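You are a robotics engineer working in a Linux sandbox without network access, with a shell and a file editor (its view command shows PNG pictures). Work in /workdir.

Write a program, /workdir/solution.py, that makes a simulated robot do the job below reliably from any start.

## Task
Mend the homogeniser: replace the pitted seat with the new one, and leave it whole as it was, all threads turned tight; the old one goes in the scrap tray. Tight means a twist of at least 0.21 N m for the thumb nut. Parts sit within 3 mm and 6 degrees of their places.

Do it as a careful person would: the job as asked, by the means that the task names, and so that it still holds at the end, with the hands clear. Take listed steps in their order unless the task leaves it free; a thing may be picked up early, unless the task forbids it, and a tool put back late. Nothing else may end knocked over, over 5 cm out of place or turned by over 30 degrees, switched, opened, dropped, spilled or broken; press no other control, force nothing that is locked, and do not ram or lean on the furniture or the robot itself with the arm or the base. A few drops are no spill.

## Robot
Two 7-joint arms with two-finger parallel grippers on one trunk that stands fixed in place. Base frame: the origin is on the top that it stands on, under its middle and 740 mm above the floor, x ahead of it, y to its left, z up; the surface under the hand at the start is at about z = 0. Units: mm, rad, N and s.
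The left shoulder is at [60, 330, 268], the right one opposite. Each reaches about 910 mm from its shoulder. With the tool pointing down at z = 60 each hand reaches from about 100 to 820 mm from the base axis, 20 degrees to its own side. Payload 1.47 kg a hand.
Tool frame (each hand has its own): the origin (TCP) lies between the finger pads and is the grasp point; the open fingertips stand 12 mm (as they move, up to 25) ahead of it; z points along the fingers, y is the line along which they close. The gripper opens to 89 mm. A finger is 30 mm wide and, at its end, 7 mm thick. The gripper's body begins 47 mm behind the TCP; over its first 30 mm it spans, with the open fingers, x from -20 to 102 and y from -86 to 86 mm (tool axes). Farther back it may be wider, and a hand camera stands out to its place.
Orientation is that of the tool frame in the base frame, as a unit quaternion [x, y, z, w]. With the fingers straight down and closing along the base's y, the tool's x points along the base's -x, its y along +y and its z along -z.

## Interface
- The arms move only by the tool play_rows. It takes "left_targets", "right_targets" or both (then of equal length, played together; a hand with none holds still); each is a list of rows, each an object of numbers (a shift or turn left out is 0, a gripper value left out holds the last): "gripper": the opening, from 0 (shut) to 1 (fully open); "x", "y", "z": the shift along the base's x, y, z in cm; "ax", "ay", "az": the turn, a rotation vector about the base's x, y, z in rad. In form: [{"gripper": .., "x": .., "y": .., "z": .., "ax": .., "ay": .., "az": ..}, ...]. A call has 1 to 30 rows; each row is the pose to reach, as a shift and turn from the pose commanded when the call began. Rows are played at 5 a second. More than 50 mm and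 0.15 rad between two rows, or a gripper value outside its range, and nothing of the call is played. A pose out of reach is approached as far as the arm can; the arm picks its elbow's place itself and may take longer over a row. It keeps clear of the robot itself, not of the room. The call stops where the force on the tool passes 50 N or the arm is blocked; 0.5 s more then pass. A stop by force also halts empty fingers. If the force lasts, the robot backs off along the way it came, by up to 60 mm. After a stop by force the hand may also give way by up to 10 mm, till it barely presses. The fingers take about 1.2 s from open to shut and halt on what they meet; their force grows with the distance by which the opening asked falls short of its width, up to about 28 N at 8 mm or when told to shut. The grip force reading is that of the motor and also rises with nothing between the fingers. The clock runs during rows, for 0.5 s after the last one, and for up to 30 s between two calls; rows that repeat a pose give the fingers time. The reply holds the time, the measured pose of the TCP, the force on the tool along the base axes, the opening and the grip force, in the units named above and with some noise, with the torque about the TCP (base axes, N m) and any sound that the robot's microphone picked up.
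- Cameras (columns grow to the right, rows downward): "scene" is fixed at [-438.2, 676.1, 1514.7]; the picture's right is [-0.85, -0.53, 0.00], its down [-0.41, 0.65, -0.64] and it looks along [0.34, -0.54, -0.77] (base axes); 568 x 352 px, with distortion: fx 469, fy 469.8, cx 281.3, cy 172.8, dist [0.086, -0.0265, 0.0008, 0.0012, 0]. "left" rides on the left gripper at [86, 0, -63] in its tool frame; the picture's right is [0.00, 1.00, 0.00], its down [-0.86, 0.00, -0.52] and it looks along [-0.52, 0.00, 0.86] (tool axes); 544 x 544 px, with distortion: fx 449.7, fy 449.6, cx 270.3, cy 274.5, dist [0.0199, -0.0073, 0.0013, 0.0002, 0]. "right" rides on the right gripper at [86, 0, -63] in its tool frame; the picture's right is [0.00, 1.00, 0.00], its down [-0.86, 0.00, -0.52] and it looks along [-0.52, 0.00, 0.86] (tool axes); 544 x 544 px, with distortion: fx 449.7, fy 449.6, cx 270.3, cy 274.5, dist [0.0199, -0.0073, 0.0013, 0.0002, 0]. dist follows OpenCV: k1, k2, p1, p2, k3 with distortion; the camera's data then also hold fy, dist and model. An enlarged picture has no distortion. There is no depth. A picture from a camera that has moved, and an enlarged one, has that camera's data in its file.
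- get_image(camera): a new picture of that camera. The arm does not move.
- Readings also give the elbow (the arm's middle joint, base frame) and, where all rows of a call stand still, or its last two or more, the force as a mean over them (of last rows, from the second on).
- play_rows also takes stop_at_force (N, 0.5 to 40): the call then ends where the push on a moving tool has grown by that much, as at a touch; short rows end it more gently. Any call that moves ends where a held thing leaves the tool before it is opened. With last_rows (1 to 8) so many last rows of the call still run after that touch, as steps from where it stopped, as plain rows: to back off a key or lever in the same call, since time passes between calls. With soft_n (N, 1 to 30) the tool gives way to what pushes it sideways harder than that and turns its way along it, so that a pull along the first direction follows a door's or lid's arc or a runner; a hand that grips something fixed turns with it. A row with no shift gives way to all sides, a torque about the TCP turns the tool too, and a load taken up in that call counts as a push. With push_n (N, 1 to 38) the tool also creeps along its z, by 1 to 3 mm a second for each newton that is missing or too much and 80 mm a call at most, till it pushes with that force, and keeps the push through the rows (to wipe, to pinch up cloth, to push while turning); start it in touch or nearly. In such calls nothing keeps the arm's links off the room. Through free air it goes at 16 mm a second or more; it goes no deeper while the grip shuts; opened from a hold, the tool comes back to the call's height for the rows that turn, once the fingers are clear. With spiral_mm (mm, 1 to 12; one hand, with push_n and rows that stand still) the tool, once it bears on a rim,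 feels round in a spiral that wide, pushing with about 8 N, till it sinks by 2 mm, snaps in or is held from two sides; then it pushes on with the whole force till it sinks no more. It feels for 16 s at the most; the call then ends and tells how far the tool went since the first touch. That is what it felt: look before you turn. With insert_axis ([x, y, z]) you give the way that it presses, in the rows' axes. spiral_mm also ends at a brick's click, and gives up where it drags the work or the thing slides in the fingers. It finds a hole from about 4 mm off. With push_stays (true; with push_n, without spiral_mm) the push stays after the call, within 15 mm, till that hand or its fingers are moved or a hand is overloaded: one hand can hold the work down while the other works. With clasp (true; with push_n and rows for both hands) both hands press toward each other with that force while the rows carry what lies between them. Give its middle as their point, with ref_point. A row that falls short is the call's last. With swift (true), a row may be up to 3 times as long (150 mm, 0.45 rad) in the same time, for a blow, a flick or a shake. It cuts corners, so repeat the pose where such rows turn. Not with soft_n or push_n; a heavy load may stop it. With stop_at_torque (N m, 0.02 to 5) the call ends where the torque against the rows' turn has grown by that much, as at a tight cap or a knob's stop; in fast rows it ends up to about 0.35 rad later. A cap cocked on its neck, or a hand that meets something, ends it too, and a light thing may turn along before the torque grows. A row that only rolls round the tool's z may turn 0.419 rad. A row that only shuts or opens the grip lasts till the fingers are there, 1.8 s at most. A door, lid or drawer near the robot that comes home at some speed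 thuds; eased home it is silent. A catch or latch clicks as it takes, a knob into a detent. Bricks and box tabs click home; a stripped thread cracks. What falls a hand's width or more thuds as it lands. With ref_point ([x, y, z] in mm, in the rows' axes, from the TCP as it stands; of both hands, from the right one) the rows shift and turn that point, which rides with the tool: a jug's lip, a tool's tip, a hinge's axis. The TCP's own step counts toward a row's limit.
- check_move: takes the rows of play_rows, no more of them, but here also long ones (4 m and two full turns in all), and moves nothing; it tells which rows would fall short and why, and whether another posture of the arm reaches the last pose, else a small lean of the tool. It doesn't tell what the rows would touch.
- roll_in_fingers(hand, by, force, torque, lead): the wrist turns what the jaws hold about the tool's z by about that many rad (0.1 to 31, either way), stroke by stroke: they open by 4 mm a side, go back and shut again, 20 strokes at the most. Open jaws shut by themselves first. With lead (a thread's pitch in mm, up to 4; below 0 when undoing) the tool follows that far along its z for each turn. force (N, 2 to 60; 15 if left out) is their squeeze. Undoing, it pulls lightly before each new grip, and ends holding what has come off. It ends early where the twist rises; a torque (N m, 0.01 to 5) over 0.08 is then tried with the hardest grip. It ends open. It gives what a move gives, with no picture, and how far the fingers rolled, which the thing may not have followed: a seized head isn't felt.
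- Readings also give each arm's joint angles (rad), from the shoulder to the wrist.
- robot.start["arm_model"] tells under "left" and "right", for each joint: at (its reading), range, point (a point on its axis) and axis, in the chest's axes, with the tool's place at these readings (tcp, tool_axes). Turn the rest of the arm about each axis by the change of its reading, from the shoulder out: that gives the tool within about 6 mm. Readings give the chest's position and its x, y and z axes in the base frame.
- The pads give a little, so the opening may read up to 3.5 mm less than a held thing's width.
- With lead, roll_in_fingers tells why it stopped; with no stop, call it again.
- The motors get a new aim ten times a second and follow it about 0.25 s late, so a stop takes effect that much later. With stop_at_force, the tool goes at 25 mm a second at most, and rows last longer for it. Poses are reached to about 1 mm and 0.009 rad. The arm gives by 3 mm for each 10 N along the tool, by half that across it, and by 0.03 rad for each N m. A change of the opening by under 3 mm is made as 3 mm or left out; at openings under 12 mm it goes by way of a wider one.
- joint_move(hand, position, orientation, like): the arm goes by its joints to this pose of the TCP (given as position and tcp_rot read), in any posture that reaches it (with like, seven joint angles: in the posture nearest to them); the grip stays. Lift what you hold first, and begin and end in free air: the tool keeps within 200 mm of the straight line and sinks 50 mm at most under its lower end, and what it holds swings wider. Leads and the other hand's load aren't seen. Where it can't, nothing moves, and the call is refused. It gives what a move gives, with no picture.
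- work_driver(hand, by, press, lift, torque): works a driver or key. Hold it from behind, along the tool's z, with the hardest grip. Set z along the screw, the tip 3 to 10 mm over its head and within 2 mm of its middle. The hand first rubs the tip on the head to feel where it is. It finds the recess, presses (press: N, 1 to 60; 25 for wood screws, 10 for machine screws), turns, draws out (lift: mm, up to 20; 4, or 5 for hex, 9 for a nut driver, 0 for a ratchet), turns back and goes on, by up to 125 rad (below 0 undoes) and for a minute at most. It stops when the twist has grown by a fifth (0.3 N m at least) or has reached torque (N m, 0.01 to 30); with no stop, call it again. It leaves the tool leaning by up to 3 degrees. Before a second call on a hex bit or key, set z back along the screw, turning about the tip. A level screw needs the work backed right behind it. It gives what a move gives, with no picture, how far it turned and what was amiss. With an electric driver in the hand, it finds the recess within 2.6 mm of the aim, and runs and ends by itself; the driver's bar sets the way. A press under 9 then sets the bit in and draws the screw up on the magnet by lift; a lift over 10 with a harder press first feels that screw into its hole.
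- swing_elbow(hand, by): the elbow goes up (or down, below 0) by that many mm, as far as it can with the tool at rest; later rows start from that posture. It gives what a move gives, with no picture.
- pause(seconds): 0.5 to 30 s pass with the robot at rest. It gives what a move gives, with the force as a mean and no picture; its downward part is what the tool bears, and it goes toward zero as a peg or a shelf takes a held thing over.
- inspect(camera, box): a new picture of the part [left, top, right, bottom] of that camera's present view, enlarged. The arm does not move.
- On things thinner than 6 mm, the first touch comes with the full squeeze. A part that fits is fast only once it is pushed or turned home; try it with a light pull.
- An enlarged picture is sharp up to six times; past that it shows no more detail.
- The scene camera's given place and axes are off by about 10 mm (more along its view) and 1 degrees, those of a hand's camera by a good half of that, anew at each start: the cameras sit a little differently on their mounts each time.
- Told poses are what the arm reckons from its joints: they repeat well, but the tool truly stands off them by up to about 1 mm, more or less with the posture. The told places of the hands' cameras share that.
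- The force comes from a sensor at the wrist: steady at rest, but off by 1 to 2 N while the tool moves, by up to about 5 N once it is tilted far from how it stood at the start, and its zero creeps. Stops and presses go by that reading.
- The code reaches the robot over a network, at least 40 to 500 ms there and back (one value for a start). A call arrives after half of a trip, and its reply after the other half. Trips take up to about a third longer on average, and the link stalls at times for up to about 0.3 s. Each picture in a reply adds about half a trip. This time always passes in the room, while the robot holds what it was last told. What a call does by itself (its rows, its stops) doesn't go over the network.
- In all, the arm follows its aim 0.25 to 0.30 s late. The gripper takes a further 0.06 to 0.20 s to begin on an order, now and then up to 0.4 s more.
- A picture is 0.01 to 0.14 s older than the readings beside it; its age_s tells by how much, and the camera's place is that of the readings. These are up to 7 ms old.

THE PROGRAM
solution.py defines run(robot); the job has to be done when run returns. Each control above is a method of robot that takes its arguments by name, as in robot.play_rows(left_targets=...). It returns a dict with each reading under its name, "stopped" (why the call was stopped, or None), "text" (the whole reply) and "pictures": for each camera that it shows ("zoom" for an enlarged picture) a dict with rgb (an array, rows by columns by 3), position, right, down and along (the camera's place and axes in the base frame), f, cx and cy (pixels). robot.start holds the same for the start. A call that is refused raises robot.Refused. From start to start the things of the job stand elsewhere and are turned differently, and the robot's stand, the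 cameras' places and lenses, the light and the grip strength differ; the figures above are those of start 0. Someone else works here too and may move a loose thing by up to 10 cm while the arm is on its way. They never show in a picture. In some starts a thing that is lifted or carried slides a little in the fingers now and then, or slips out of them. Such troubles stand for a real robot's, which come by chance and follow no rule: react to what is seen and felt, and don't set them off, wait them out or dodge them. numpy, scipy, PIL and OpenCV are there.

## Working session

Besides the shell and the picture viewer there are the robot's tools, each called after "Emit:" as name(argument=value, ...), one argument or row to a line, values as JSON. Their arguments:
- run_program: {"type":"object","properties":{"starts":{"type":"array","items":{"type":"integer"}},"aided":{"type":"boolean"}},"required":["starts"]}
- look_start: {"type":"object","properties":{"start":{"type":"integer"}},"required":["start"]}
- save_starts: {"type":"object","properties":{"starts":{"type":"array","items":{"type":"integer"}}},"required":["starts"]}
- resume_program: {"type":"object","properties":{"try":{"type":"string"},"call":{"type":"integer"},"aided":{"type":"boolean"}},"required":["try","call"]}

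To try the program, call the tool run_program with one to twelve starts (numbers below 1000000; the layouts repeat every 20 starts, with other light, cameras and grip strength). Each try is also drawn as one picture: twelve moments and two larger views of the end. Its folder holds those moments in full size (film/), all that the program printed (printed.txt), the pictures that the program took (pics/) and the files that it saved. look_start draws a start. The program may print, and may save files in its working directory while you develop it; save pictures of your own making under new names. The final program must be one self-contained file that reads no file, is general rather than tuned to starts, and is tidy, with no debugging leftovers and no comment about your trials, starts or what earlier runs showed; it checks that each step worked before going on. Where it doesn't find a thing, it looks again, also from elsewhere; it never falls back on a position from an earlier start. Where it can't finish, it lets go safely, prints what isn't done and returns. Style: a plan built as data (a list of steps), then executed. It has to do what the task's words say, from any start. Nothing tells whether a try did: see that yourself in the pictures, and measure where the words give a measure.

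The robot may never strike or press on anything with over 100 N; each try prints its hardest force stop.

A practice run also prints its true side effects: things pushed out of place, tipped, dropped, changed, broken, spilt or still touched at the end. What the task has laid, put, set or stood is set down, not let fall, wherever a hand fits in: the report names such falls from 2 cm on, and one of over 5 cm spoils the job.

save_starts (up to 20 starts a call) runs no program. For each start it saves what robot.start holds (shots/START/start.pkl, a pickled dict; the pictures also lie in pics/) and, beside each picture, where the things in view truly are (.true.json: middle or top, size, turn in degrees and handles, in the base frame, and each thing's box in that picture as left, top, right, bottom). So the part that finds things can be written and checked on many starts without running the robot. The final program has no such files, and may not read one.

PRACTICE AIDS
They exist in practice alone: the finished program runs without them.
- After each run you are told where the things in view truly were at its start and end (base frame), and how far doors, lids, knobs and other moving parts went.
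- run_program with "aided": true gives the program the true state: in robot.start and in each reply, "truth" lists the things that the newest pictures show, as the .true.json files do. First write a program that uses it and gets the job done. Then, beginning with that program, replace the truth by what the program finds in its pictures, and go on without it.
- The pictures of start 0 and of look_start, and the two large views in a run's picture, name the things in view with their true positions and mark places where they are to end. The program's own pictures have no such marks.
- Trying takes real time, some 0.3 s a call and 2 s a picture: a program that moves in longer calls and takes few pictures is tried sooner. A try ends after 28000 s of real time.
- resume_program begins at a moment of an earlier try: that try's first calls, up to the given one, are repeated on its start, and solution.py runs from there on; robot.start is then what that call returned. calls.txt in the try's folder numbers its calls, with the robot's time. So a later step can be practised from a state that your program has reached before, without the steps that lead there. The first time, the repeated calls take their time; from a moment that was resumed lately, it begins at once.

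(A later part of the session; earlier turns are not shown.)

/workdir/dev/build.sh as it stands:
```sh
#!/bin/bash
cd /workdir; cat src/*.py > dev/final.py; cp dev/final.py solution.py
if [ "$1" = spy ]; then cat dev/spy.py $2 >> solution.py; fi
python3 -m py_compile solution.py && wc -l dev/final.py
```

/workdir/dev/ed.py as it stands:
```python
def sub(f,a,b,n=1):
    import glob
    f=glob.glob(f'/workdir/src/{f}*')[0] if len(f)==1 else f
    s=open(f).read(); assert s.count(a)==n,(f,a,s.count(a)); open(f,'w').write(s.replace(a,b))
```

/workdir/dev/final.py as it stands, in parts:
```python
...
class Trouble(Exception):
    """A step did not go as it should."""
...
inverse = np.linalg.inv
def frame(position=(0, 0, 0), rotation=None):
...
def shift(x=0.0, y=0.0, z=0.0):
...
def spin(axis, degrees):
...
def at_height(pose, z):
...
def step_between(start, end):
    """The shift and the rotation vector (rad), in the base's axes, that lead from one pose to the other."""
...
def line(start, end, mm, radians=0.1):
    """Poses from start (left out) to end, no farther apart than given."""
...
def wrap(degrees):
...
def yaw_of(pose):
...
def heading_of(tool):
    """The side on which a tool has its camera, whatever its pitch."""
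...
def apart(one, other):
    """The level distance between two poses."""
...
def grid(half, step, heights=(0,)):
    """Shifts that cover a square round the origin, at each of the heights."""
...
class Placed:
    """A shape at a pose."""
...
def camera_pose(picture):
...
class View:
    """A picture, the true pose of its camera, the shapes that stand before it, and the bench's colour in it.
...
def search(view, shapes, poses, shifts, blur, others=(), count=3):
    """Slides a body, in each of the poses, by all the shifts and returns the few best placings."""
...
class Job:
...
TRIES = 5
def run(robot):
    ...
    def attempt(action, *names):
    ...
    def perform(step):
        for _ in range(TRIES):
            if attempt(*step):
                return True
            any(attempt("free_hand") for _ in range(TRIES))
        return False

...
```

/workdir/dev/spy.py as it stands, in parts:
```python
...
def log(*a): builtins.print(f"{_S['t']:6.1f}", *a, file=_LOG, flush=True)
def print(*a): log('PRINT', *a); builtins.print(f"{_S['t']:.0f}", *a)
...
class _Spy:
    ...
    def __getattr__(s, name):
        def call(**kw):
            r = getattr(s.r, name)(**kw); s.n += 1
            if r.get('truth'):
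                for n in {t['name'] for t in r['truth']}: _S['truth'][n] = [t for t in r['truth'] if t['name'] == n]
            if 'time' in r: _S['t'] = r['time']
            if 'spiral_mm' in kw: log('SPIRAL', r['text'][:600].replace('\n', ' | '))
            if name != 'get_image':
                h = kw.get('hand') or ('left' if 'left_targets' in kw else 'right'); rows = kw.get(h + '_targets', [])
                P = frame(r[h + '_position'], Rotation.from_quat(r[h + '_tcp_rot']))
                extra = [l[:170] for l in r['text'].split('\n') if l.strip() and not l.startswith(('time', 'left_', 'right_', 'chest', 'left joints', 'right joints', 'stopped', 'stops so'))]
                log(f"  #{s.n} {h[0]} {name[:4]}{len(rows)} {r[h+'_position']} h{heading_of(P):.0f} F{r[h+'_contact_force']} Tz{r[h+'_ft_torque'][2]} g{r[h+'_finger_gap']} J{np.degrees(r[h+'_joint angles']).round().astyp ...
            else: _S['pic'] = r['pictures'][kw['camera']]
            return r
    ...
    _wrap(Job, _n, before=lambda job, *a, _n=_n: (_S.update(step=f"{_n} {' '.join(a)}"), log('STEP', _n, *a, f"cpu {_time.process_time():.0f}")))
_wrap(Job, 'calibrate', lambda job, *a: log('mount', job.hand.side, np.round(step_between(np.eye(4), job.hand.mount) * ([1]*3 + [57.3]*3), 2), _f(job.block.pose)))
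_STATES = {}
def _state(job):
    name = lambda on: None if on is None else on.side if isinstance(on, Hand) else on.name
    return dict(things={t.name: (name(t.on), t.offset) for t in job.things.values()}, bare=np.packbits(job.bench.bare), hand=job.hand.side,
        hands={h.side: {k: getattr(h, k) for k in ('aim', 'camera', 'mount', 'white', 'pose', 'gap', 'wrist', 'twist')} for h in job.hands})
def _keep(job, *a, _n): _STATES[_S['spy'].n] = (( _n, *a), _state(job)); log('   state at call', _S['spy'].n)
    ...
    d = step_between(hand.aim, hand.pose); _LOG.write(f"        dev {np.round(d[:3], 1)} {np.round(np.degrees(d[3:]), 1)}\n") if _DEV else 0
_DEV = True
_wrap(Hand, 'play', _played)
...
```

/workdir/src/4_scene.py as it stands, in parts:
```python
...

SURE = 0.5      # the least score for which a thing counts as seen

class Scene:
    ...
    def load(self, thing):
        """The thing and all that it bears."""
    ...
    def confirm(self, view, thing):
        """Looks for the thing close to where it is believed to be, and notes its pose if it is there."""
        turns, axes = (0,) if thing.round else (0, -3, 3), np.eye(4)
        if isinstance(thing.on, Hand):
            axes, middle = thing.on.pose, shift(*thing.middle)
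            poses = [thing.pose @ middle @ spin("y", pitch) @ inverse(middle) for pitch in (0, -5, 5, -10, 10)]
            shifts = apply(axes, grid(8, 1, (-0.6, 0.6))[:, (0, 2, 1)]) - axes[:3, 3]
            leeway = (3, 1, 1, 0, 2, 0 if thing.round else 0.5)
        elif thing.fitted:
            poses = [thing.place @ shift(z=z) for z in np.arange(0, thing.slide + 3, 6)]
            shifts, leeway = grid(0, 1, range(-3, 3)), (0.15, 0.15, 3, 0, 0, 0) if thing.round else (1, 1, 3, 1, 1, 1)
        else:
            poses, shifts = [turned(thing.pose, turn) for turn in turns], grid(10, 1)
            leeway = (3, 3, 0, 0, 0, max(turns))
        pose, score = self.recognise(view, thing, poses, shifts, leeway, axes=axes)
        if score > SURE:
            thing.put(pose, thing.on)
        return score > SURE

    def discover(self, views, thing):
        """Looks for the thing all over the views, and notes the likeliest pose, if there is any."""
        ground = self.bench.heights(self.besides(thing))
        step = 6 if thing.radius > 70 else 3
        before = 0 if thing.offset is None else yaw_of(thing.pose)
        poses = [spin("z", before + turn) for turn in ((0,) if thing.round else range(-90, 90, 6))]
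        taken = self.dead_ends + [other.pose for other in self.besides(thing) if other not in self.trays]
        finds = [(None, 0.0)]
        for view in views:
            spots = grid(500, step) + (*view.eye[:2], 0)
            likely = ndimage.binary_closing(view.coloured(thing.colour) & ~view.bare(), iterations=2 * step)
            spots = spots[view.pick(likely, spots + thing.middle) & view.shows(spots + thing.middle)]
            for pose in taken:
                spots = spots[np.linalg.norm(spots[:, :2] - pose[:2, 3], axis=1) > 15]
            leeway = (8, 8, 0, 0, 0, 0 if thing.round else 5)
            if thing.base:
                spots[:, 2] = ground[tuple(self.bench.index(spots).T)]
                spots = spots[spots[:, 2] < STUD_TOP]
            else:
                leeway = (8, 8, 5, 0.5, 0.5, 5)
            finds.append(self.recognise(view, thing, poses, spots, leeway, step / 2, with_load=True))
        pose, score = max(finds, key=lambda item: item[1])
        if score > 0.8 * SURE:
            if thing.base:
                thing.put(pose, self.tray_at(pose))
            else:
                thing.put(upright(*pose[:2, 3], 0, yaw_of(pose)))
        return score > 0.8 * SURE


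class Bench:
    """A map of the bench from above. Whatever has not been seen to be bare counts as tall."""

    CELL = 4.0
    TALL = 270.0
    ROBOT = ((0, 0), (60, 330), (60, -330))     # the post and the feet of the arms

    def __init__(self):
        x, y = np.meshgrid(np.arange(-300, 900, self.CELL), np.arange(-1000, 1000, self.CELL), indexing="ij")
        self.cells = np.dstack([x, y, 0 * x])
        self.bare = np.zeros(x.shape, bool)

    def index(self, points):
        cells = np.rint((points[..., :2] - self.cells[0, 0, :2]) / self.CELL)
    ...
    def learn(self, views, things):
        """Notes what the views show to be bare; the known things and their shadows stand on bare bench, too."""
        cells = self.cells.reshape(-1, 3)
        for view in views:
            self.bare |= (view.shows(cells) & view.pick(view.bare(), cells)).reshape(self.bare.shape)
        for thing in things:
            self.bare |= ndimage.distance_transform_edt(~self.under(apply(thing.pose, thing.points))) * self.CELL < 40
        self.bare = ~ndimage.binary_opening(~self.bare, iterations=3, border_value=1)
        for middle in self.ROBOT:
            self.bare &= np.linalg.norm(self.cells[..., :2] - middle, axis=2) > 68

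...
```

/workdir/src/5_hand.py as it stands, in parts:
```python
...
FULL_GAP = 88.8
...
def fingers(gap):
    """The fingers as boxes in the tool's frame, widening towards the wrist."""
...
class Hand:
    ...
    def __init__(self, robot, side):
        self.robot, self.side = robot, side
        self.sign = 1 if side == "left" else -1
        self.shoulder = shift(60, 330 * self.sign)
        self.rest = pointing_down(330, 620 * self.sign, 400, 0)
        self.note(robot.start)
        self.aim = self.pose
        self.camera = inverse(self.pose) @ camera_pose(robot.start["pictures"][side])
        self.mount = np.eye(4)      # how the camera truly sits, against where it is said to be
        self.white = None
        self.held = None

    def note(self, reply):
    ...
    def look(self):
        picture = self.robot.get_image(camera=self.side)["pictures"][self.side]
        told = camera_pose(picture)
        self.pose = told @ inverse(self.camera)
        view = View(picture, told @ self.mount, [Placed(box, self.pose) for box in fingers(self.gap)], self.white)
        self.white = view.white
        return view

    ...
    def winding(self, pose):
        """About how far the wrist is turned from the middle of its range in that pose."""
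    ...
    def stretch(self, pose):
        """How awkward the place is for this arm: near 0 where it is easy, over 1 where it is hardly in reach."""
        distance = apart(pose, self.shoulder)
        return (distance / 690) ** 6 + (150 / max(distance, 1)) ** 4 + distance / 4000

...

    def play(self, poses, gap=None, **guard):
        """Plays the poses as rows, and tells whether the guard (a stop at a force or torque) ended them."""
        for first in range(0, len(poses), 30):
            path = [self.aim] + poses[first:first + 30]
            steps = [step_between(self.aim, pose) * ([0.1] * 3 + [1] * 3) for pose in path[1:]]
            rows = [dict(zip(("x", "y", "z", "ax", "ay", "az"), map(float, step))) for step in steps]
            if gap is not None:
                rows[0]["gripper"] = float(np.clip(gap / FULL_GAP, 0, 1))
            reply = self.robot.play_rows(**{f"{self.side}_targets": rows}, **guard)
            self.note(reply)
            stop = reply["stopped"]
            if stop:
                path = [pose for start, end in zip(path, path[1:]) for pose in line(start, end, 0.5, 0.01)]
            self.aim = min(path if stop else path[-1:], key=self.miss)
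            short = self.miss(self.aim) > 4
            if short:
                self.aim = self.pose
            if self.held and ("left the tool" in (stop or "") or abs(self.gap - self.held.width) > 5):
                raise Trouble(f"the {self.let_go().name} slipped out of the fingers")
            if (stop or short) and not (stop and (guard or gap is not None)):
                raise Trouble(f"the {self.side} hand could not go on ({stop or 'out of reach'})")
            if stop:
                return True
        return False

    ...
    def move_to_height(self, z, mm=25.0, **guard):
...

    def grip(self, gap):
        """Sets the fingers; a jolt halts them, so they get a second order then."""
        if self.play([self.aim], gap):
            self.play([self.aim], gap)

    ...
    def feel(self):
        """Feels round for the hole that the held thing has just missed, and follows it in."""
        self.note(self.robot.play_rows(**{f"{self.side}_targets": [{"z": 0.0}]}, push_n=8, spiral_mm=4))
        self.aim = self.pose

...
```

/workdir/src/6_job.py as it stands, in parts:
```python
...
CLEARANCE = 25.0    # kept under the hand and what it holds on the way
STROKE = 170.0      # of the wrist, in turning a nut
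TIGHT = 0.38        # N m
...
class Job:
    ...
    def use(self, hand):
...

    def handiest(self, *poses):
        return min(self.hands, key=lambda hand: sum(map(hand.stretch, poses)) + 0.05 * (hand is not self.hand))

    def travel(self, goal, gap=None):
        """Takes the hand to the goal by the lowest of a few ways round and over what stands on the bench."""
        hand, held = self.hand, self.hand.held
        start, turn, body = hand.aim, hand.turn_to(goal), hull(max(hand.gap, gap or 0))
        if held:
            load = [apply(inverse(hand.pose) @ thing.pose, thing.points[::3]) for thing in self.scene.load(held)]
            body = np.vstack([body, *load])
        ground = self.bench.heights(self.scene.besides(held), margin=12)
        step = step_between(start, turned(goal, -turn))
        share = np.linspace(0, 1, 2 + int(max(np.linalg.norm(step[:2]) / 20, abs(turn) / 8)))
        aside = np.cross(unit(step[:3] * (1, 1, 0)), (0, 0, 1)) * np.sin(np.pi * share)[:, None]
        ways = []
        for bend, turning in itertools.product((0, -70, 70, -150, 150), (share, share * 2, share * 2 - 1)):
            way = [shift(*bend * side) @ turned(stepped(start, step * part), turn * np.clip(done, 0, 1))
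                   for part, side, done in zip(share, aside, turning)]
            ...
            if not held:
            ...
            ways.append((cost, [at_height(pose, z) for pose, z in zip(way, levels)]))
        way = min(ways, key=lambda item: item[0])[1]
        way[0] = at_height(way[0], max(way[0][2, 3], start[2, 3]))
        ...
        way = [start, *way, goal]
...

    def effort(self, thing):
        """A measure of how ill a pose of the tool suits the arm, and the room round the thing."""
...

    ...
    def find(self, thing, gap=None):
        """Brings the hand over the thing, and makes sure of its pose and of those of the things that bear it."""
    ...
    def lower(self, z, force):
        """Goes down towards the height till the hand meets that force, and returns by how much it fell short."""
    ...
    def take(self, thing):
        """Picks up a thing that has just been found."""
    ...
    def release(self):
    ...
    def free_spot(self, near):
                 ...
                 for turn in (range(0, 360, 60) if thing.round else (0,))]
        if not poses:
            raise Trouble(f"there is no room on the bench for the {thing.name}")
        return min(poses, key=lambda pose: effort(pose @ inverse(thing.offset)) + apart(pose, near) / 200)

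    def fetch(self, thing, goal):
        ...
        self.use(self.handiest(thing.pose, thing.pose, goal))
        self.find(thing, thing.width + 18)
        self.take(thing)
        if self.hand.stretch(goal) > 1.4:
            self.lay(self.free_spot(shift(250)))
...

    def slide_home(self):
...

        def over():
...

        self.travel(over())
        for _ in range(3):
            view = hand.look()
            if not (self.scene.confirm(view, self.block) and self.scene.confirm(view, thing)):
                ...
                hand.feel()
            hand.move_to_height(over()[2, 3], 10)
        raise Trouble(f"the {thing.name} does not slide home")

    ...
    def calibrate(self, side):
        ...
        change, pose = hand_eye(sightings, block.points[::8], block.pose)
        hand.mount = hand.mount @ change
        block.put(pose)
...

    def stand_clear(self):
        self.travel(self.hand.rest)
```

```bash
cd /workdir && cat > dev/t14.py <<'E'
exec(open('dev/off.py').read())
for f in ['runs/011_start16/log.pkl','runs/011_start2/log.pkl']:
    L=pickle.load(open(f,'rb'))
    for e in L[::3]:
        h=e['hand']; tool=frame(e['read'][h+'_position'],Rotation.from_quat(e['read'][h+'_tcp_rot']))
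        c=inverse(tool)@camera_pose(e['pic']); print(h,int(heading_of(tool)),c[:3,3].round(2),c[:3,2].round(4),e['pic']['position'],e['pic']['along'])
for s in (16,14):
    st=pickle.load(open(f'runs/015_start{s}/states.pkl','rb')); k=list(st)[2]
    for h in ('left','right'): c=st[k][1]['hands'][h]['camera']; print(s,h,c[:3,3].round(2),c[:3,2].round(4))
E
python3 dev/t14.py | head -50
```

```text
left 0 [ 85.21  -0.38 -61.51] [-0.52  0.    0.86] [381.9 469.8 511. ] [-0.11  0.   -0.99]
right 0 [ 86.52   0.28 -62.42] [-0.52 -0.    0.86] [ 351.6 -130.1  513.4] [-0.11 -0.   -0.99]
right 61 [ 86.41   0.84 -62.39] [-0.52 -0.    0.86] [242.1 105.5 241.8] [-0.24 -0.45 -0.86]
right 61 [ 86.68   0.83 -62.46] [-0.52  0.    0.86] [296.3 -31.6 262.4] [-0.25 -0.45 -0.86]
right 61 [ 86.97   0.83 -62.57] [-0.52 -0.    0.86] [ 341.4 -224.4  150. ] [-0.24 -0.46 -0.86]
right 60 [ 86.76   0.84 -62.66] [-0.52  0.    0.86] [277.  -66.2 180.5] [-0.25 -0.45 -0.86]
right 60 [ 86.64   0.69 -62.41] [-0.52  0.    0.86] [343.   94.5 147.9] [-0.25 -0.45 -0.86]
right 60 [ 86.37   1.17 -62.67] [-0.52 -0.    0.86] [277.8 -66.5 128.6] [-0.25 -0.45 -0.86]
right 60 [ 86.52   1.1  -62.25] [-0.52 -0.    0.86] [ 332.7 -324.7  158.8] [-0.25 -0.45 -0.86]
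right 61 [ 86.66   0.44 -62.45] [-0.52  0.    0.86] [276.7 -65.7 118.6] [-0.25 -0.45 -0.86]
right 0 [ 87.25   0.2  -62.35] [-0.52  0.    0.86] [ 477.9 -603.6  232.2] [-0.51 -0.   -0.86]
left -119 [ 84.75   0.72 -61.41] [-0.52 -0.    0.86] [301.6  89.2  97.4] [ 0.25  0.45 -0.86]
left -119 [ 85.02   0.52 -61.84] [-0.52  0.    0.86] [ 192.1 -215.4  141.6] [ 0.25  0.45 -0.86]
left -119 [ 85.11   0.39 -61.3 ] [-0.52  0.    0.86] [ 192.6 -215.8  117.1] [ 0.25  0.45 -0.86]
right 61 [ 86.48   0.63 -62.59] [-0.52  0.    0.86] [ 333.7 -323.8  241.9] [-0.25 -0.45 -0.86]
right 61 [ 86.7    0.7  -62.62] [-0.52 -0.    0.86] [277.5 -65.4 227.9] [-0.25 -0.45 -0.86]
right 61 [ 86.52   0.71 -62.63] [-0.52  0.    0.86] [342.6  94.6 157.5] [-0.25 -0.45 -0.86]
right 61 [ 86.59   0.91 -62.48] [-0.52  0.    0.86] [277.6 -66.3 214.8] [-0.25 -0.45 -0.86]
right 61 [ 86.86   0.98 -62.98] [-0.52  0.    0.86] [276.5 -67.1 242.9] [-0.25 -0.45 -0.86]
right 140 [ 85.77   0.5  -62.52] [-0.52  0.    0.86] [ 148.3 -122.8  216.8] [ 0.4  -0.32 -0.86]
right 140 [ 85.62   0.63 -62.12] [-0.52  0.    0.86] [ 149.1 -122.7  209.1] [ 0.4  -0.32 -0.86]
right 141 [ 85.56   0.53 -62.44] [-0.52  0.    0.86] [ 148.6 -122.6  207.2] [ 0.4  -0.32 -0.86]
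right 141 [ 85.31   0.7  -62.36] [-0.52 -0.    0.86] [ 148.7 -122.7  201.5] [ 0.4  -0.32 -0.86]
right 61 [ 86.02   0.81 -62.08] [-0.52  0.    0.86] [ 341.8 -225.   160.1] [-0.25 -0.45 -0.86]
right 140 [ 85.5    0.45 -62.68] [-0.52 -0.    0.86] [186.8 -51.3 216.5] [ 0.4  -0.32 -0.86]
right -158 [ 85.4   -0.54 -62.5 ] [-0.52  0.    0.86] [ 174.7 -138.4  199.4] [ 0.49  0.19 -0.85]
left 0 [ 86.02   0.64 -63.32] [-0.52 -0.    0.86] [380.5 469.7 513.2] [-0.1   0.   -0.99]
right 0 [ 85.28  -0.12 -63.11] [-0.52 -0.    0.86] [ 350.5 -130.   512.7] [-0.11 -0.   -0.99]
right 65 [ 85.84  -0.55 -62.99] [-0.52 -0.    0.86] [225.4  68.6 243. ] [-0.22 -0.47 -0.86]
right 64 [ 85.86  -0.95 -62.61] [-0.52  0.    0.86] [342.1 -36.8 263.3] [-0.22 -0.47 -0.86]
right 64 [ 85.77  -0.58 -62.31] [-0.52 -0.    0.85] [ 314.9 -242.4  150.1] [-0.22 -0.47 -0.86]
right 65 [ 85.74  -0.59 -62.61] [-0.52 -0.    0.86] [324.2 -71.7 180.6] [-0.22 -0.47 -0.86]
right 65 [ 86.44  -0.68 -63.16] [-0.52  0.    0.86] [315.7 117.5 149.5] [-0.22 -0.47 -0.86]
right 64 [ 85.8   -0.79 -62.69] [-0.52 -0.    0.86] [324.4 -71.9 128.1] [-0.22 -0.47 -0.86]
right 64 [ 86.02  -0.82 -63.06] [-0.52 -0.    0.86] [215.4 167.5 167.8] [-0.22 -0.47 -0.86]
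right 64 [ 85.99  -0.72 -62.84] [-0.52 -0.    0.86] [324.2 -72.1 118. ] [-0.22 -0.47 -0.86]
right 0 [ 85.7   0.9 -62.1] [-0.52 -0.    0.85] [ 413.7 -466.   232.2] [-0.52  0.   -0.85]
left 64 [ 85.74   0.36 -63.17] [-0.52 -0.    0.86] [346.8 350.1  99. ] [-0.22 -0.46 -0.86]
left -115 [ 86.39  -0.66 -63.36] [-0.52  0.    0.86] [ 252.6 -228.   142.3] [ 0.22  0.47 -0.86]
left -114 [ 86.44  -0.2  -62.98] [-0.52 -0.    0.86] [ 198.6 -115.4  152.7] [ 0.22  0.45 -0.87]
right 59 [ 86.06  -0.67 -62.7 ] [-0.52 -0.    0.86] [258.7  61.6 242.7] [-0.26 -0.45 -0.85]
right 65 [ 86.13  -0.65 -62.39] [-0.52 -0.    0.86] [253.1  66.9 227.7] [-0.22 -0.47 -0.86]
right 58 [ 85.77  -0.58 -62.9 ] [-0.52 -0.    0.86] [323.4 113.6 159.3] [-0.27 -0.44 -0.86]
right 64 [ 85.83  -0.7  -62.45] [-0.52 -0.    0.86] [253.2  64.5 214.3] [-0.22 -0.47 -0.86]
right 64 [ 86.09  -0.6  -62.75] [-0.52 -0.    0.86] [252.   65.2 243. ] [-0.22 -0.47 -0.86]
right 144 [ 86.72  -0.63 -62.64] [-0.52  0.    0.86] [125.7   2.  217.3] [ 0.42 -0.29 -0.86]
right 144 [ 86.85  -0.3  -62.62] [-0.52 -0.    0.86] [ 239.1 -146.5  193.2] [ 0.42 -0.29 -0.86]
right 145 [ 86.99  -0.02 -62.89] [-0.51 -0.    0.86] [ 238.7 -146.5  191.9] [ 0.42 -0.29 -0.86]
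right 145 [ 86.5   -0.06 -62.79] [-0.52 -0.    0.86] [ 239.1 -146.2  185.2] [ 0.42 -0.3  -0.86]
right 59 [ 85.76  -0.44 -62.82] [-0.52 -0.    0.86] [ 323.7 -245.9  159.8] [-0.27 -0.45 -0.85]
```

```bash
cd /workdir && cat > solution.py <<'E'
def run(robot):
    r=robot.get_image(camera='right'); print([k for k in r if not k.startswith('left')], r['pictures']['right']['along'])
    p=robot.start['right_position']
    def row(x,y,z,az=0): return dict(x=(x-p[0])/10,y=(y-p[1])/10,z=(z-p[2])/10,az=az)
    for rows in ([row(300,-100,200,-1.57),row(140,160,200,-1.57),row(140,160,60,-1.57),row(300,-100,200,-1.57)],[row(300,-100,200,-1.57),row(300,-100,60,-1.57)],[row(300,-100,60),row(148,-181,53)],[row(300,-100,200,2.5),row(300,-100,200,5)],[row(300,-100,200,-2.5),row(300,-100,200,-5)]):
        r=robot.check_move(right_targets=rows); print({k:v for k,v in r.items() if not k.startswith(('left_','right_','chest'))})
E
```

```text
(no output)
```

Emit:
run_program(
  starts=[17],
  aided=true,
)

```text
start 17: the program ran to its end; ended at 1 s after 6 calls; force stops 0; side effects: none; picture: runs/016_start17/film.png
truly, at the start (base frame, mm): homogeniser block middle [124.0, -27.0, 61.0], turned -92.0 degrees; valve guide middle [124.0, -27.0, 44.0], turned -92.0 degrees; valve plunger middle [124.0, -27.0, 77.0], turned -92.0 degrees; valve spring middle [124.0, -27.0, 82.0], turned -92.0 degrees; yoke middle [124.0, -27.0, 100.0], turned -92.0 degrees; thumb nut middle [125.0, 13.0, 114.0], turned -92.0 degrees; thumb nut middle [123.0, -67.0, 114.0], turned -92.0 degrees; scrap top [343.0, -158.0, 4.0], turned -113.0 degrees; leaflet middle [537.0, 259.0, 133.0], turned -102.0 degrees; scrap tray middle [343.0, -158.0, 9.0], turned -113.0 degrees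; wipes pack middle [585.0, -270.0, 38.0], turned -90.0 degrees
truly, at the end (base frame, mm): homogeniser block middle [124.0, -27.0, 61.0], turned -92.0 degrees; valve guide middle [124.0, -27.0, 44.0], turned -92.0 degrees; valve plunger middle [124.0, -27.0, 77.0], turned -92.0 degrees; valve spring middle [124.0, -27.0, 82.0], turned -92.0 degrees; yoke middle [124.0, -27.0, 100.0], turned -92.0 degrees; thumb nut middle [125.0, 13.0, 114.0], turned -92.0 degrees; thumb nut middle [123.0, -67.0, 114.0], turned -92.0 degrees; scrap top [343.0, -158.0, 4.0], turned -113.0 degrees; leaflet middle [537.0, 259.0, 133.0], turned -102.0 degrees; scrap tray middle [343.0, -158.0, 9.0], turned -113.0 degrees; wipes pack middle [585.0, -270.0, 38.0], turned -90.0 degrees
ntre': [124.0, -27.0, 100.0], 'size': [106.0, 26.0, 12.0], 'yaw': -92.0, 'tilt': 0, 'foot_top_z': [94.0, 106.0]}, {'name': 'thumb nut', 'centre': [125.0, 13.0, 114.0], 'size': [30.0, 30.0, 17.0], 'yaw': -92.0, 'tilt': 0, 'foot_top_z': [106.0, 123.0]}, {'name': 'thumb nut', 'centre': [123.0, -67.0, 114.0], 'size': [30.0, 30.0, 17.0], 'yaw': -92.0, 'tilt': 0, 'foot_top_z': [106.0, 123.0]}, {'name': 'scrap', 'top': [343.0, -158.0, 4.0], 'size': [124.0, 104.0], 'yaw': -113.0}, {'name': 'leaflet', 'centre': [537.0, 259.0, 133.0], 'size': [420.0, 193.0, 265.0], 'yaw': -102.0, 'tilt': 0, 'foot_top_z': [0.0, 265.0]}, {'name': 'scrap tray', 'centre': [343.0, -158.0, 9.0], 'size': [130.0, 110.0, 18.0], 'yaw': -113.0, 'tilt': 0, 'foot_top_z': [0.0, 18.0]}, {'name': 'wipes pack', 'centre': [585.0, -270.0, 38.0], 'size': [240.0, 125.0, 75.0], 'yaw': -90.0, 'tilt': 0, 'foot_top_z': [0.0, 75.0]}], 'pictures': {}}
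{'stopped': None, 'text': 'every row is in reach', 'every row is in reach': '', 'truth': [{'name': 'homogeniser block', 'centre': [124.0, -27.0, 61.0], 'size': [170.0, 120.0, 121.0], 'yaw': -92.0, 'tilt': 0, 'foot_top_z': [0.0, 121.0]}, {'name': 'valve guide', 'centre': [124.0, -27.0, 44.0], 'size': [106.0, 38.0, 28.0], 'yaw': -92.0, 'tilt': 0, 'foot_top_z': [30.0, 58.0]}, {'name': 'valve plunger', 'centre': [124.0, -27.0, 77.0], 'size': [26.0, 26.0, 70.0], 'yaw': -92.0, 'tilt': 0, 'foot_top_z': [42.0, 112.0]}, {'name': 'valve spring', 'centre': [124.0, -27.0, 82.0], 'size': [21.0, 21.0, 24.0], 'yaw': -92.0, 'tilt': 0, 'foot_top_z': [70.0, 94.0]}, {'name': 'yoke', 'centre': [124.0, -27.0, 100.0], 'size': [106.0, 26.0, 12.0], 'yaw': -92.0, 'tilt': 0, 'foot_top_z': [94.0, 106.0]}, {'name': 'thumb nut', 'centre': [125.0, 13.0, 114.0], 'size': [30.0, 30.0, 17.0], 'yaw': -92.0, 'tilt': 0, 'foot_top_z': [106.0, 123.0]}, {'name': 'thumb nut', 'centre': [123.0, -67.0, 114.0], 'size': [30.0, 30.0, 17.0], 'yaw': -92.0, 'tilt': 0, 'foot_top_z': [106.0, 123.0]}, {'name': 'scrap', 'top': [343.0, -158.0, 4.0], 'size': [124.0, 104.0], 'yaw': -113.0}, {'name': 'leaflet', 'centre': [537.0, 259.0, 133.0], 'size': [420.0, 193.0, 265.0], 'yaw': -102.0, 'tilt': 0, 'foot_top_z': [0.0, 265.0]}, {'name': 'scrap tray', 'centre': [343.0, -158.0, 9.0], 'size': [130.0, 110.0, 18.0], 'yaw': -113.0, 'tilt': 0, 'foot_top_z': [0.0, 18.0]}, {'name': 'wipes pack', 'centre': [585.0, -270.0, 38.0], 'size': [240.0, 125.0, 75.0], 'yaw': -90.0, 'tilt': 0, 'foot_top_z': [0.0, 75.0]}], 'pictures': {}}
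```

```bash
cd /workdir && sed "s/'truth': \[.*\], 'pictures'/'pictures'/" runs/016_start17/printed.txt | cut -c1-900
```

```text
['stopped', 'text', 'taken', 'truth', 'pictures'] [ 0.5161 -0.0023 -0.8565]
{'stopped': None, 'text': 'every row is in reach', 'every row is in reach': '', 'pictures': {}}
{'stopped': None, 'text': 'every row is in reach', 'every row is in reach': '', 'pictures': {}}
{'stopped': None, 'text': 'every row is in reach', 'every row is in reach': '', 'pictures': {}}
{'stopped': None, 'text': 'right hand would fall short: row 1, 2 (row 1: joint 2, 7 at its end (1 is at the shoulder); short by 62.0 mm and 0.628 rad; another posture of the arm reaches the last pose)', 'right hand would fall short': 'row 1, 2 (row 1: joint 2, 7 at its end (1 is at the shoulder); short by 62.0 mm and 0.628 rad; another posture of the arm reaches the last pose)', 'pictures': {}}
{'stopped': None, 'text': 'every row is in reach', 'every row is in reach': '', 'pictures': {}}
```

```bash
cd /workdir && cat > dev/t15.py <<'E'
import re,sys,glob,numpy as np
for f in sorted(glob.glob(sys.argv[1]+'/log.txt')):
    out=[];step=None;cur={}
    for l in open(f):
        m=re.search(r'STEP (.*) cpu',l)
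        if m: step=m[1]
        m=re.search(r'#\d+ ([lr]) \S+ \[(.*?)\] h(\S+) .* J\[(.*?)\]',l)
        if m:
            p=np.array(m[2].split(','),float); J=np.array(m[4].split(','),float); s=1 if m[1]=='l' else -1
            w=(float(m[3])-np.degrees(np.arctan2(p[1]-330*s,p[0]-60))+180)%360-180
            cur.setdefault((step[:12],m[1]),[]).append((J[4],(s*J[6]-w+180)%360-180,J[3],abs(J[6])))
    print(f[5:16],' '.join(f"{k[0].replace(' ','_')}:{k[1]}:{int(np.abs(np.array(v)[:,1]).max())}/{int(np.array(v)[:,2].max())}" for k,v in cur.items()))
E
python3 dev/t15.py 'runs/015_*'; grep -h "#" runs/015_start9/log.txt | grep " l " | tail -22 | cut -c1-110
```

```text
015_start14 survey:l:47/131 survey:r:16/132 calibrate_le:l:42/146 calibrate_ri:l:2/103 calibrate_ri:r:11/118 unscrew_firs:r:10/131 unscrew_firs:l:40/164 unscrew_seco:l:34/159 take_off_yok:l:34/154 take_off_gui:l:39/164 scrap_pitted:l:15/158 scrap_pitted:r:10/160 fit_new_seat:l:7/171 fit_guide:l:21/167 fit_plunger:l:5/149 fit_spring:l:24/156 free_hand:l:4/132 fit_yoke:l:5/155 fit_second_n:l:6/158 fit_first_nu:l:12/167 run_down_fir:l:7/149 run_down_sec:l:14/160 tighten_seco:l:11/160 tighten_firs:l:6/149 inspect_yoke:l:8/152
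015_start16 survey:l:16/132 survey:r:18/132 calibrate_le:l:7/115 calibrate_ri:l:10/133 calibrate_ri:r:18/160 unscrew_firs:r:16/168 unscrew_seco:r:23/172 take_off_yok:r:4/167 take_off_gui:r:6/171 scrap_pitted:r:10/171 fit_new_seat:r:6/103 fit_new_seat:l:13/158 fit_guide:l:10/131 fit_guide:r:21/169 fit_plunger:r:19/158 fit_spring:r:19/158 fit_yoke:r:19/166 fit_second_n:r:39/169 fit_first_nu:r:11/168 run_down_fir:r:10/159 run_down_sec:r:16/172 tighten_seco:r:17/172 tighten_firs:r:4/159 inspect_yoke:r:17/159
015_start17 survey:l:20/132 survey:r:22/131 calibrate_le:l:32/148 calibrate_ri:l:7/127 calibrate_ri:r:13/155 unscrew_firs:r:31/164 unscrew_seco:r:11/151 take_off_yok:r:10/158 free_hand:r:70/158 take_off_gui:r:69/158
015_start9/ survey:l:25/132 survey:r:16/132 calibrate_le:l:21/109 calibrate_ri:l:13/138 calibrate_ri:r:15/164 unscrew_firs:r:21/169 unscrew_seco:r:17/175 take_off_yok:r:6/174 take_off_gui:r:5/179 scrap_pitted:r:14/179 fit_new_seat:r:6/103 fit_new_seat:l:29/171 fit_guide:l:54/133 fit_guide:r:8/179 fit_plunger:r:6/165 fit_spring:r:7/165 fit_yoke:r:10/173 fit_second_n:r:56/181 free_hand:r:50/174 fit_first_nu:r:60/160 run_down_fir:r:61/165 run_down_sec:r:61/172 tighten_seco:r:57/171 tighten_firs:r:58/164 inspect_yoke:r:49/160
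  75.2   #18 l play12 [233.0,-206.7,260.2] h-40 F[0.9,0.1,0.2] Tz0.0 g88.7 J[30,25,54,89,-21,76,45]  
  82.2   #20 l play25 [261.4,-236.8,200.3] h-135 F[0.2,-0.1,0.0] Tz0.01 g88.7 J[27,43,63,83,-39,77,-43]  
  87.6   #22 l play17 [282.6,-256.3,180.3] h-90 F[0.4,0.2,0.2] Tz0.0 g88.7 J[34,45,54,77,-36,75,-2]  
  95.7   #24 l play30 [311.2,281.6,319.8] h-35 F[0.5,0.0,-0.1] Tz-0.01 g88.7 J[-13,-47,15,138,12,87,-38]  
 100.1   #25 l play17 [329.2,620.2,400.4] h0 F[0.5,-0.3,0.1] Tz0.0 g88.7 J[-34,-15,-11,103,-3,91,-44]  
 556.1   #227 l play21 [313.7,280.8,130.3] h-0 F[-0.5,-0.2,-0.1] Tz0.0 g42.0 J[-15,-40,28,165,21,54,-6]  
 558.0   #229 l play1 [311.1,272.4,129.9] h-0 F[0.0,-0.3,0.0] Tz0.0 g42.0 J[-13,-41,29,165,22,54,-5]  
 559.5   #230 l play3 [311.5,272.5,57.2] h-0 F[-0.1,-0.6,0.0] Tz0.0 g42.0 J[-16,-25,35,170,26,33,-5]  
 561.6   #231 l play6 [311.0,272.3,36.6] h-0 F[0.0,-0.5,0.0] Tz0.01 g42.0 J[-17,-19,37,171,25,26,-4]  
 563.3   #232 l play1 [311.2,272.3,36.8] h-0 F[-0.1,-0.5,0.2] Tz0.01 g24.1 J[-17,-19,37,171,25,26,-4]  
 565.5   #233 l play6 [311.4,272.6,62.8] h-0 F[-0.2,-0.5,-0.3] Tz0.0 g24.1 J[-15,-26,34,170,25,35,-5]  
 572.5   #234 l play30 [266.9,-134.7,147.4] h-55 F[-0.3,-0.3,-0.6] Tz0.0 g24.1 J[5,29,68,114,-32,59,33]  
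 575.9   #235 l play12 [254.9,-239.7,161.3] h-93 F[-0.4,-0.4,-0.4] Tz0.0 g24.1 J[27,47,64,87,-44,74,3]  
 578.0   #237 l play1 [255.6,-240.3,161.9] h-93 F[0.0,-0.4,-0.4] Tz0.0 g24.1 J[26,47,65,87,-44,73,3]  
 584.4   #238 l play28 [256.2,-240.4,63.1] h-93 F[-0.3,0.0,0.7] Tz0.0 g24.1 J[28,54,58,92,-50,63,6] stopped in
 590.2   #239 l play1 [255.9,-238.5,56.9] h-93 F[0.1,-0.2,0.7] Tz0.0 g24.1 J[28,54,57,92,-50,62,7] stopped in 
 591.3   #240 l play1 [255.8,-238.8,56.9] h-93 F[-0.2,0.9,3.8] Tz0.0 g24.1 J[28,54,57,92,-50,62,7]  
 593.2   #241 l play1 [255.8,-238.8,56.9] h-93 F[-0.2,-0.4,0.0] Tz0.0 g41.5 J[28,54,57,92,-50,62,7]  
 594.9   #242 l play4 [255.3,-238.6,94.3] h-93 F[-0.1,-0.3,0.2] Tz0.01 g41.5 J[27,51,59,92,-47,65,6]  
 596.8   #243 l play4 [256.3,-239.6,189.9] h-93 F[0.1,-0.4,0.1] Tz0.0 g41.5 J[27,45,65,84,-41,77,1]  
 604.6   #245 l play30 [304.8,327.1,333.3] h-31 F[-0.2,-0.3,0.4] Tz0.0 g41.5 J[-98,74,144,133,-37,112,23]  
 608.5   #246 l play15 [329.4,620.4,399.9] h0 F[-0.2,-0.3,0.1] Tz0.01 g41.5 J[-110,71,135,97,-58,129,7]  
```

```bash
cd /workdir && python3 - <<'E'
exec(open('dev/ed.py').read())
# ---- hand
sub('5','''        self.camera = inverse(self.pose) @ camera_pose(robot.start["pictures"][side])
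        self.mount = np.eye(4)      # how the camera truly sits, against where it is said to be
''','''        self.camera = inverse(self.pose) @ camera_pose(robot.start["pictures"][side])   # in the tool's frame
''')
sub('5','''        told = camera_pose(picture)
        self.pose = told @ inverse(self.camera)
        view = View(picture, told @ self.mount, [Placed(box, self.pose) for box in fingers(self.gap)], self.white)
''','''        view = View(picture, self.pose @ self.camera, [Placed(box, self.pose) for box in fingers(self.gap)], self.white)
''')
sub('5','(150 / max(distance, 1)) ** 4','(205 / max(distance, 1)) ** 8')
sub('5','''    def play(self, poses, gap=None, **guard):''','''    def rows(self, poses, gap=None):
        steps = [step_between(self.aim, pose) * ([0.1] * 3 + [1] * 3) for pose in poses]
        rows = [dict(zip(("x", "y", "z", "ax", "ay", "az"), map(float, step))) for step in steps]
        if gap is not None:
            rows[0]["gripper"] = float(np.clip(gap / FULL_GAP, 0, 1))
        return {f"{self.side}_targets": rows}

    def can_play(self, poses):
        some = poses[::-(len(poses) // 30 + 1)][::-1]
        return "fall short" not in self.robot.check_move(**self.rows(some))["text"]

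    def play(self, poses, gap=None, **guard):''')
sub('5','''            steps = [step_between(self.aim, pose) * ([0.1] * 3 + [1] * 3) for pose in path[1:]]
            rows = [dict(zip(("x", "y", "z", "ax", "ay", "az"), map(float, step))) for step in steps]
            if gap is not None:
                rows[0]["gripper"] = float(np.clip(gap / FULL_GAP, 0, 1))
            reply = self.robot.play_rows(**{f"{self.side}_targets": rows}, **guard)
''','''            reply = self.robot.play_rows(**self.rows(path[1:], gap), **guard)
''')
sub('5','''**{f"{self.side}_targets": [{"z": 0.0}]}, push_n''','''**self.rows([self.aim]), push_n''')
sub('5','''    def grip(self, gap):''','''    def raise_elbow(self):
        """An elbow that has swung aside uses up the wrist's range, and is brought back up."""
        if abs(wrap(self.wrist - self.winding(self.aim))) > 25:
            self.note(self.robot.swing_elbow(hand=self.side, by=300))

    def grip(self, gap):''')
sub('6','hand.mount = hand.mount @ change','hand.camera = hand.camera @ change')
# ---- travel
sub('6','''    def travel(self, goal, gap=None):
        """Takes the hand to the goal by the lowest of a few ways round and over what stands on the bench."""
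''','''    def way_to(self, goal, gap=None):
        """The lowest of a few ways, round and over what stands on the bench, that the arm can follow to the goal."""
''')
s=open('src/6_job.py').read()
a=s.index("        way = min(ways, key"); b=s.index("    def effort(")
s=s[:a]+'''        for _, way in sorted(ways, key=lambda item: item[0]):
            way[0] = at_height(way[0], max(way[0][2, 3], start[2, 3]))
            way[-1] = at_height(way[-1], max(way[-1][2, 3], goal[2, 3]))
            poses = [pose for one, other in zip([start, *way], [*way, goal]) if np.abs(one - other).max() > 1e-6
                     for pose in line(one, other, 25 if held else 45)] or [goal]
            if hand.can_play(poses):
                return poses
        return None

    def travel(self, goal, gap=None):
        way = self.way_to(goal, gap)
        if way is None:
            raise Trouble(f"the {self.hand.side} hand has no way to {goal[:3, 3].round()}")
        self.hand.play(way, None if self.hand.held else gap)
        self.hand.raise_elbow()

'''+s[b:]
a=s.index("        if not poses:\n            raise Trouble(f\"there is no room"); b=s.index("        self.find(thing, thing.width + 18)\n        self.take(thing)\n        if self.hand.stretch(goal)")
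s=s[:a]+'''        poses.sort(key=lambda pose: effort(pose @ inverse(thing.offset)) + apart(pose, near) / 200)
        while poses:
            if self.way_to(poses[0] @ inverse(thing.offset)):
                return poses[0]
            poses = [pose for pose in poses if apart(pose, poses[0]) > 50]
        raise Trouble(f"there is no room on the bench for the {thing.name}")

    def fetch(self, thing, goal):
        """Picks up the thing with a hand that can take it to the goal; the other may first bring it nearer."""
        self.use(min(self.hands, key=lambda hand: hand.stretch(thing.pose) + min(hand.stretch(goal), 1.2)
                     + 0.05 * (hand is not self.hand)))
'''+s[b:]
a=s.index("            for _ in range(3):\n                self.lower(hand.pose"); b=s.index("            hand.move_to_height(over()")
s=s[:a]+'''            for way_down in (sink, hand.feel) * 3:
                way_down()
                if thing.pose[2, 3] < rest + 2.5:
                    return
'''+s[b:]
open('src/6_job.py','w').write(s)
sub('6','''        self.travel(over())
''','''        def sink():
            self.lower(hand.pose[2, 3] - (thing.pose[2, 3] - rest) - 4, 6)

        self.travel(over())
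''')
sub('6','''    def handiest(self, *poses):
        return min(self.hands, key=lambda hand: sum(map(hand.stretch, poses)) + 0.05 * (hand is not self.hand))
''','''    def handiest(self, pose, goal=None):
        """The hand that suits the place best; it is a help if it can reach the goal, too."""
        return min(self.hands, key=lambda hand: hand.stretch(pose) + 0.05 * (hand is not self.hand)
                   + (0 if goal is None else min(hand.stretch(goal), FAR)))
''')
sub('6','''        self.use(min(self.hands, key=lambda hand: hand.stretch(thing.pose) + min(hand.stretch(goal), 1.2)
                     + 0.05 * (hand is not self.hand)))
''','''        self.use(self.handiest(thing.pose, goal))
''')
sub('6','self.hand.stretch(goal) > 1.4','self.hand.stretch(goal) > FAR')
sub('6','''STROKE = 170.0 ''','''FAR = 1.4           # the stretch beyond which a place is left to the other hand
STROKE = 170.0 ''')
sub('6','''    def stand_clear(self):''','''    def set_down(self):
        """The last resort: lowers what the hand holds onto whatever is under it."""
        if self.hand.held:
            self.lower(self.hand.held.grasp - 5, 4)
            self.release()

    def stand_clear(self):''')
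sub('7','''            any(attempt("free_hand") for _ in range(TRIES))
''','''            if not any(map(attempt, ("free_hand", "free_hand", "set_down"))):
                break
''')
# ---- scene
sub('4','''    ROBOT = ((0, 0), (60, 330), (60, -330))     # the post and the feet of the arms''','''    ROBOT = ((0, 0, 68), (60, 330, 100), (60, -330, 100))   # x, y and radius of the post and of the arms' feet''')
sub('4','''        for middle in self.ROBOT:
            self.bare &= np.linalg.norm(self.cells[..., :2] - middle, axis=2) > 68''','''        for *middle, radius in self.ROBOT:
            self.bare &= np.linalg.norm(self.cells[..., :2] - middle, axis=2) > radius''')
sub('4','''leeway = (3, 1, 1, 0, 2, 0 if thing.round else 0.5)''','''leeway = (3, 1, 1, 0, 0.5, 0) if thing.round else (3, 1, 1, 0, 2, 0.5)''')
sub('4','''            shifts, leeway = grid(0, 1, range(-3, 3)), (0.15, 0.15, 3, 0, 0, 0) if thing.round else (1, 1, 3, 1, 1, 1)
''','''            axes, shifts = spin("z", yaw_of(view.pose)), grid(0, 1, range(-3, 3))
            leeway = (1, 0.1, 3, 0, 0, 0) if thing.round else (1, 1, 3, 1, 1, 1)
''')
sub('4','SURE = 0.5 ','SURE = 0.45')
sub('4','0.8 * SURE','SURE',2)
# ---- spy
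sub('dev/spy.py',"'camera', 'mount', ","'camera', ")
sub('dev/spy.py',"step_between(np.eye(4), job.hand.mount)","step_between(shift(86, 0, -63) @ spin('y', -31.1) @ spin('z', 90), job.hand.camera)")
sub('dev/spy.py',"""            if 'spiral_mm' in kw: log('SPIRAL', r['text'][:600].replace('\\n', ' | '))
            if name != 'get_image':""","""            if 'spiral_mm' in kw: log('SPIRAL')
            if name == 'check_move':
                if 'short' in r['text']: log('CHECK', r['text'][:200])
            elif name != 'get_image':""")
sub('dev/spy.py',"_DEV = True","_DEV = False")
E
dev/build.sh spy; python3 dev/t11.py bias 'runs/015_start14' spring plunger "first nut" "second nut"
```

```text
1261 dev/final.py
block       loose   28 score [0.61 0.76 0.85] err [ 0.32 -0.95 -0.5 ] sd [0.51 0.27 0.  ]
guide       fitted  5 score [0.96 0.96 0.96] err [-0.7  -0.49 -0.9 ] sd [0.42 0.24 0.13]
guide       held    2 score [0.96 0.96 0.96] err [-0.17 -0.87 -0.47] sd [0.36 0.01 0.42]
guide       loose   2 score [0.84 0.85 0.86] err [-0.4  -1.17 -0.  ] sd [0.07 0.16 0.  ]
nut         fitted  13 score [0.62 0.64 0.85] err [-0.23 -1.01 -0.54] sd [0.67 0.29 1.29]
nut         held    4 score [0.9  0.9  0.91] err [-0.44 -0.2  -0.92] sd [0.19 0.43 0.18]
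nut         loose   4 score [0.8  0.81 0.84] err [ 0.52 -0.26 -0.5 ] sd [0.14 0.13 0.  ]
plunger     fitted  3 score [0.69 0.69 0.71] err [-0.64 -0.26 -0.91] sd [0.09 0.01 0.08]
spring      fitted  7 score [0.33 0.38 0.53] err [ 0.04 -0.41  0.25] sd [1.48 0.86 2.99]
```

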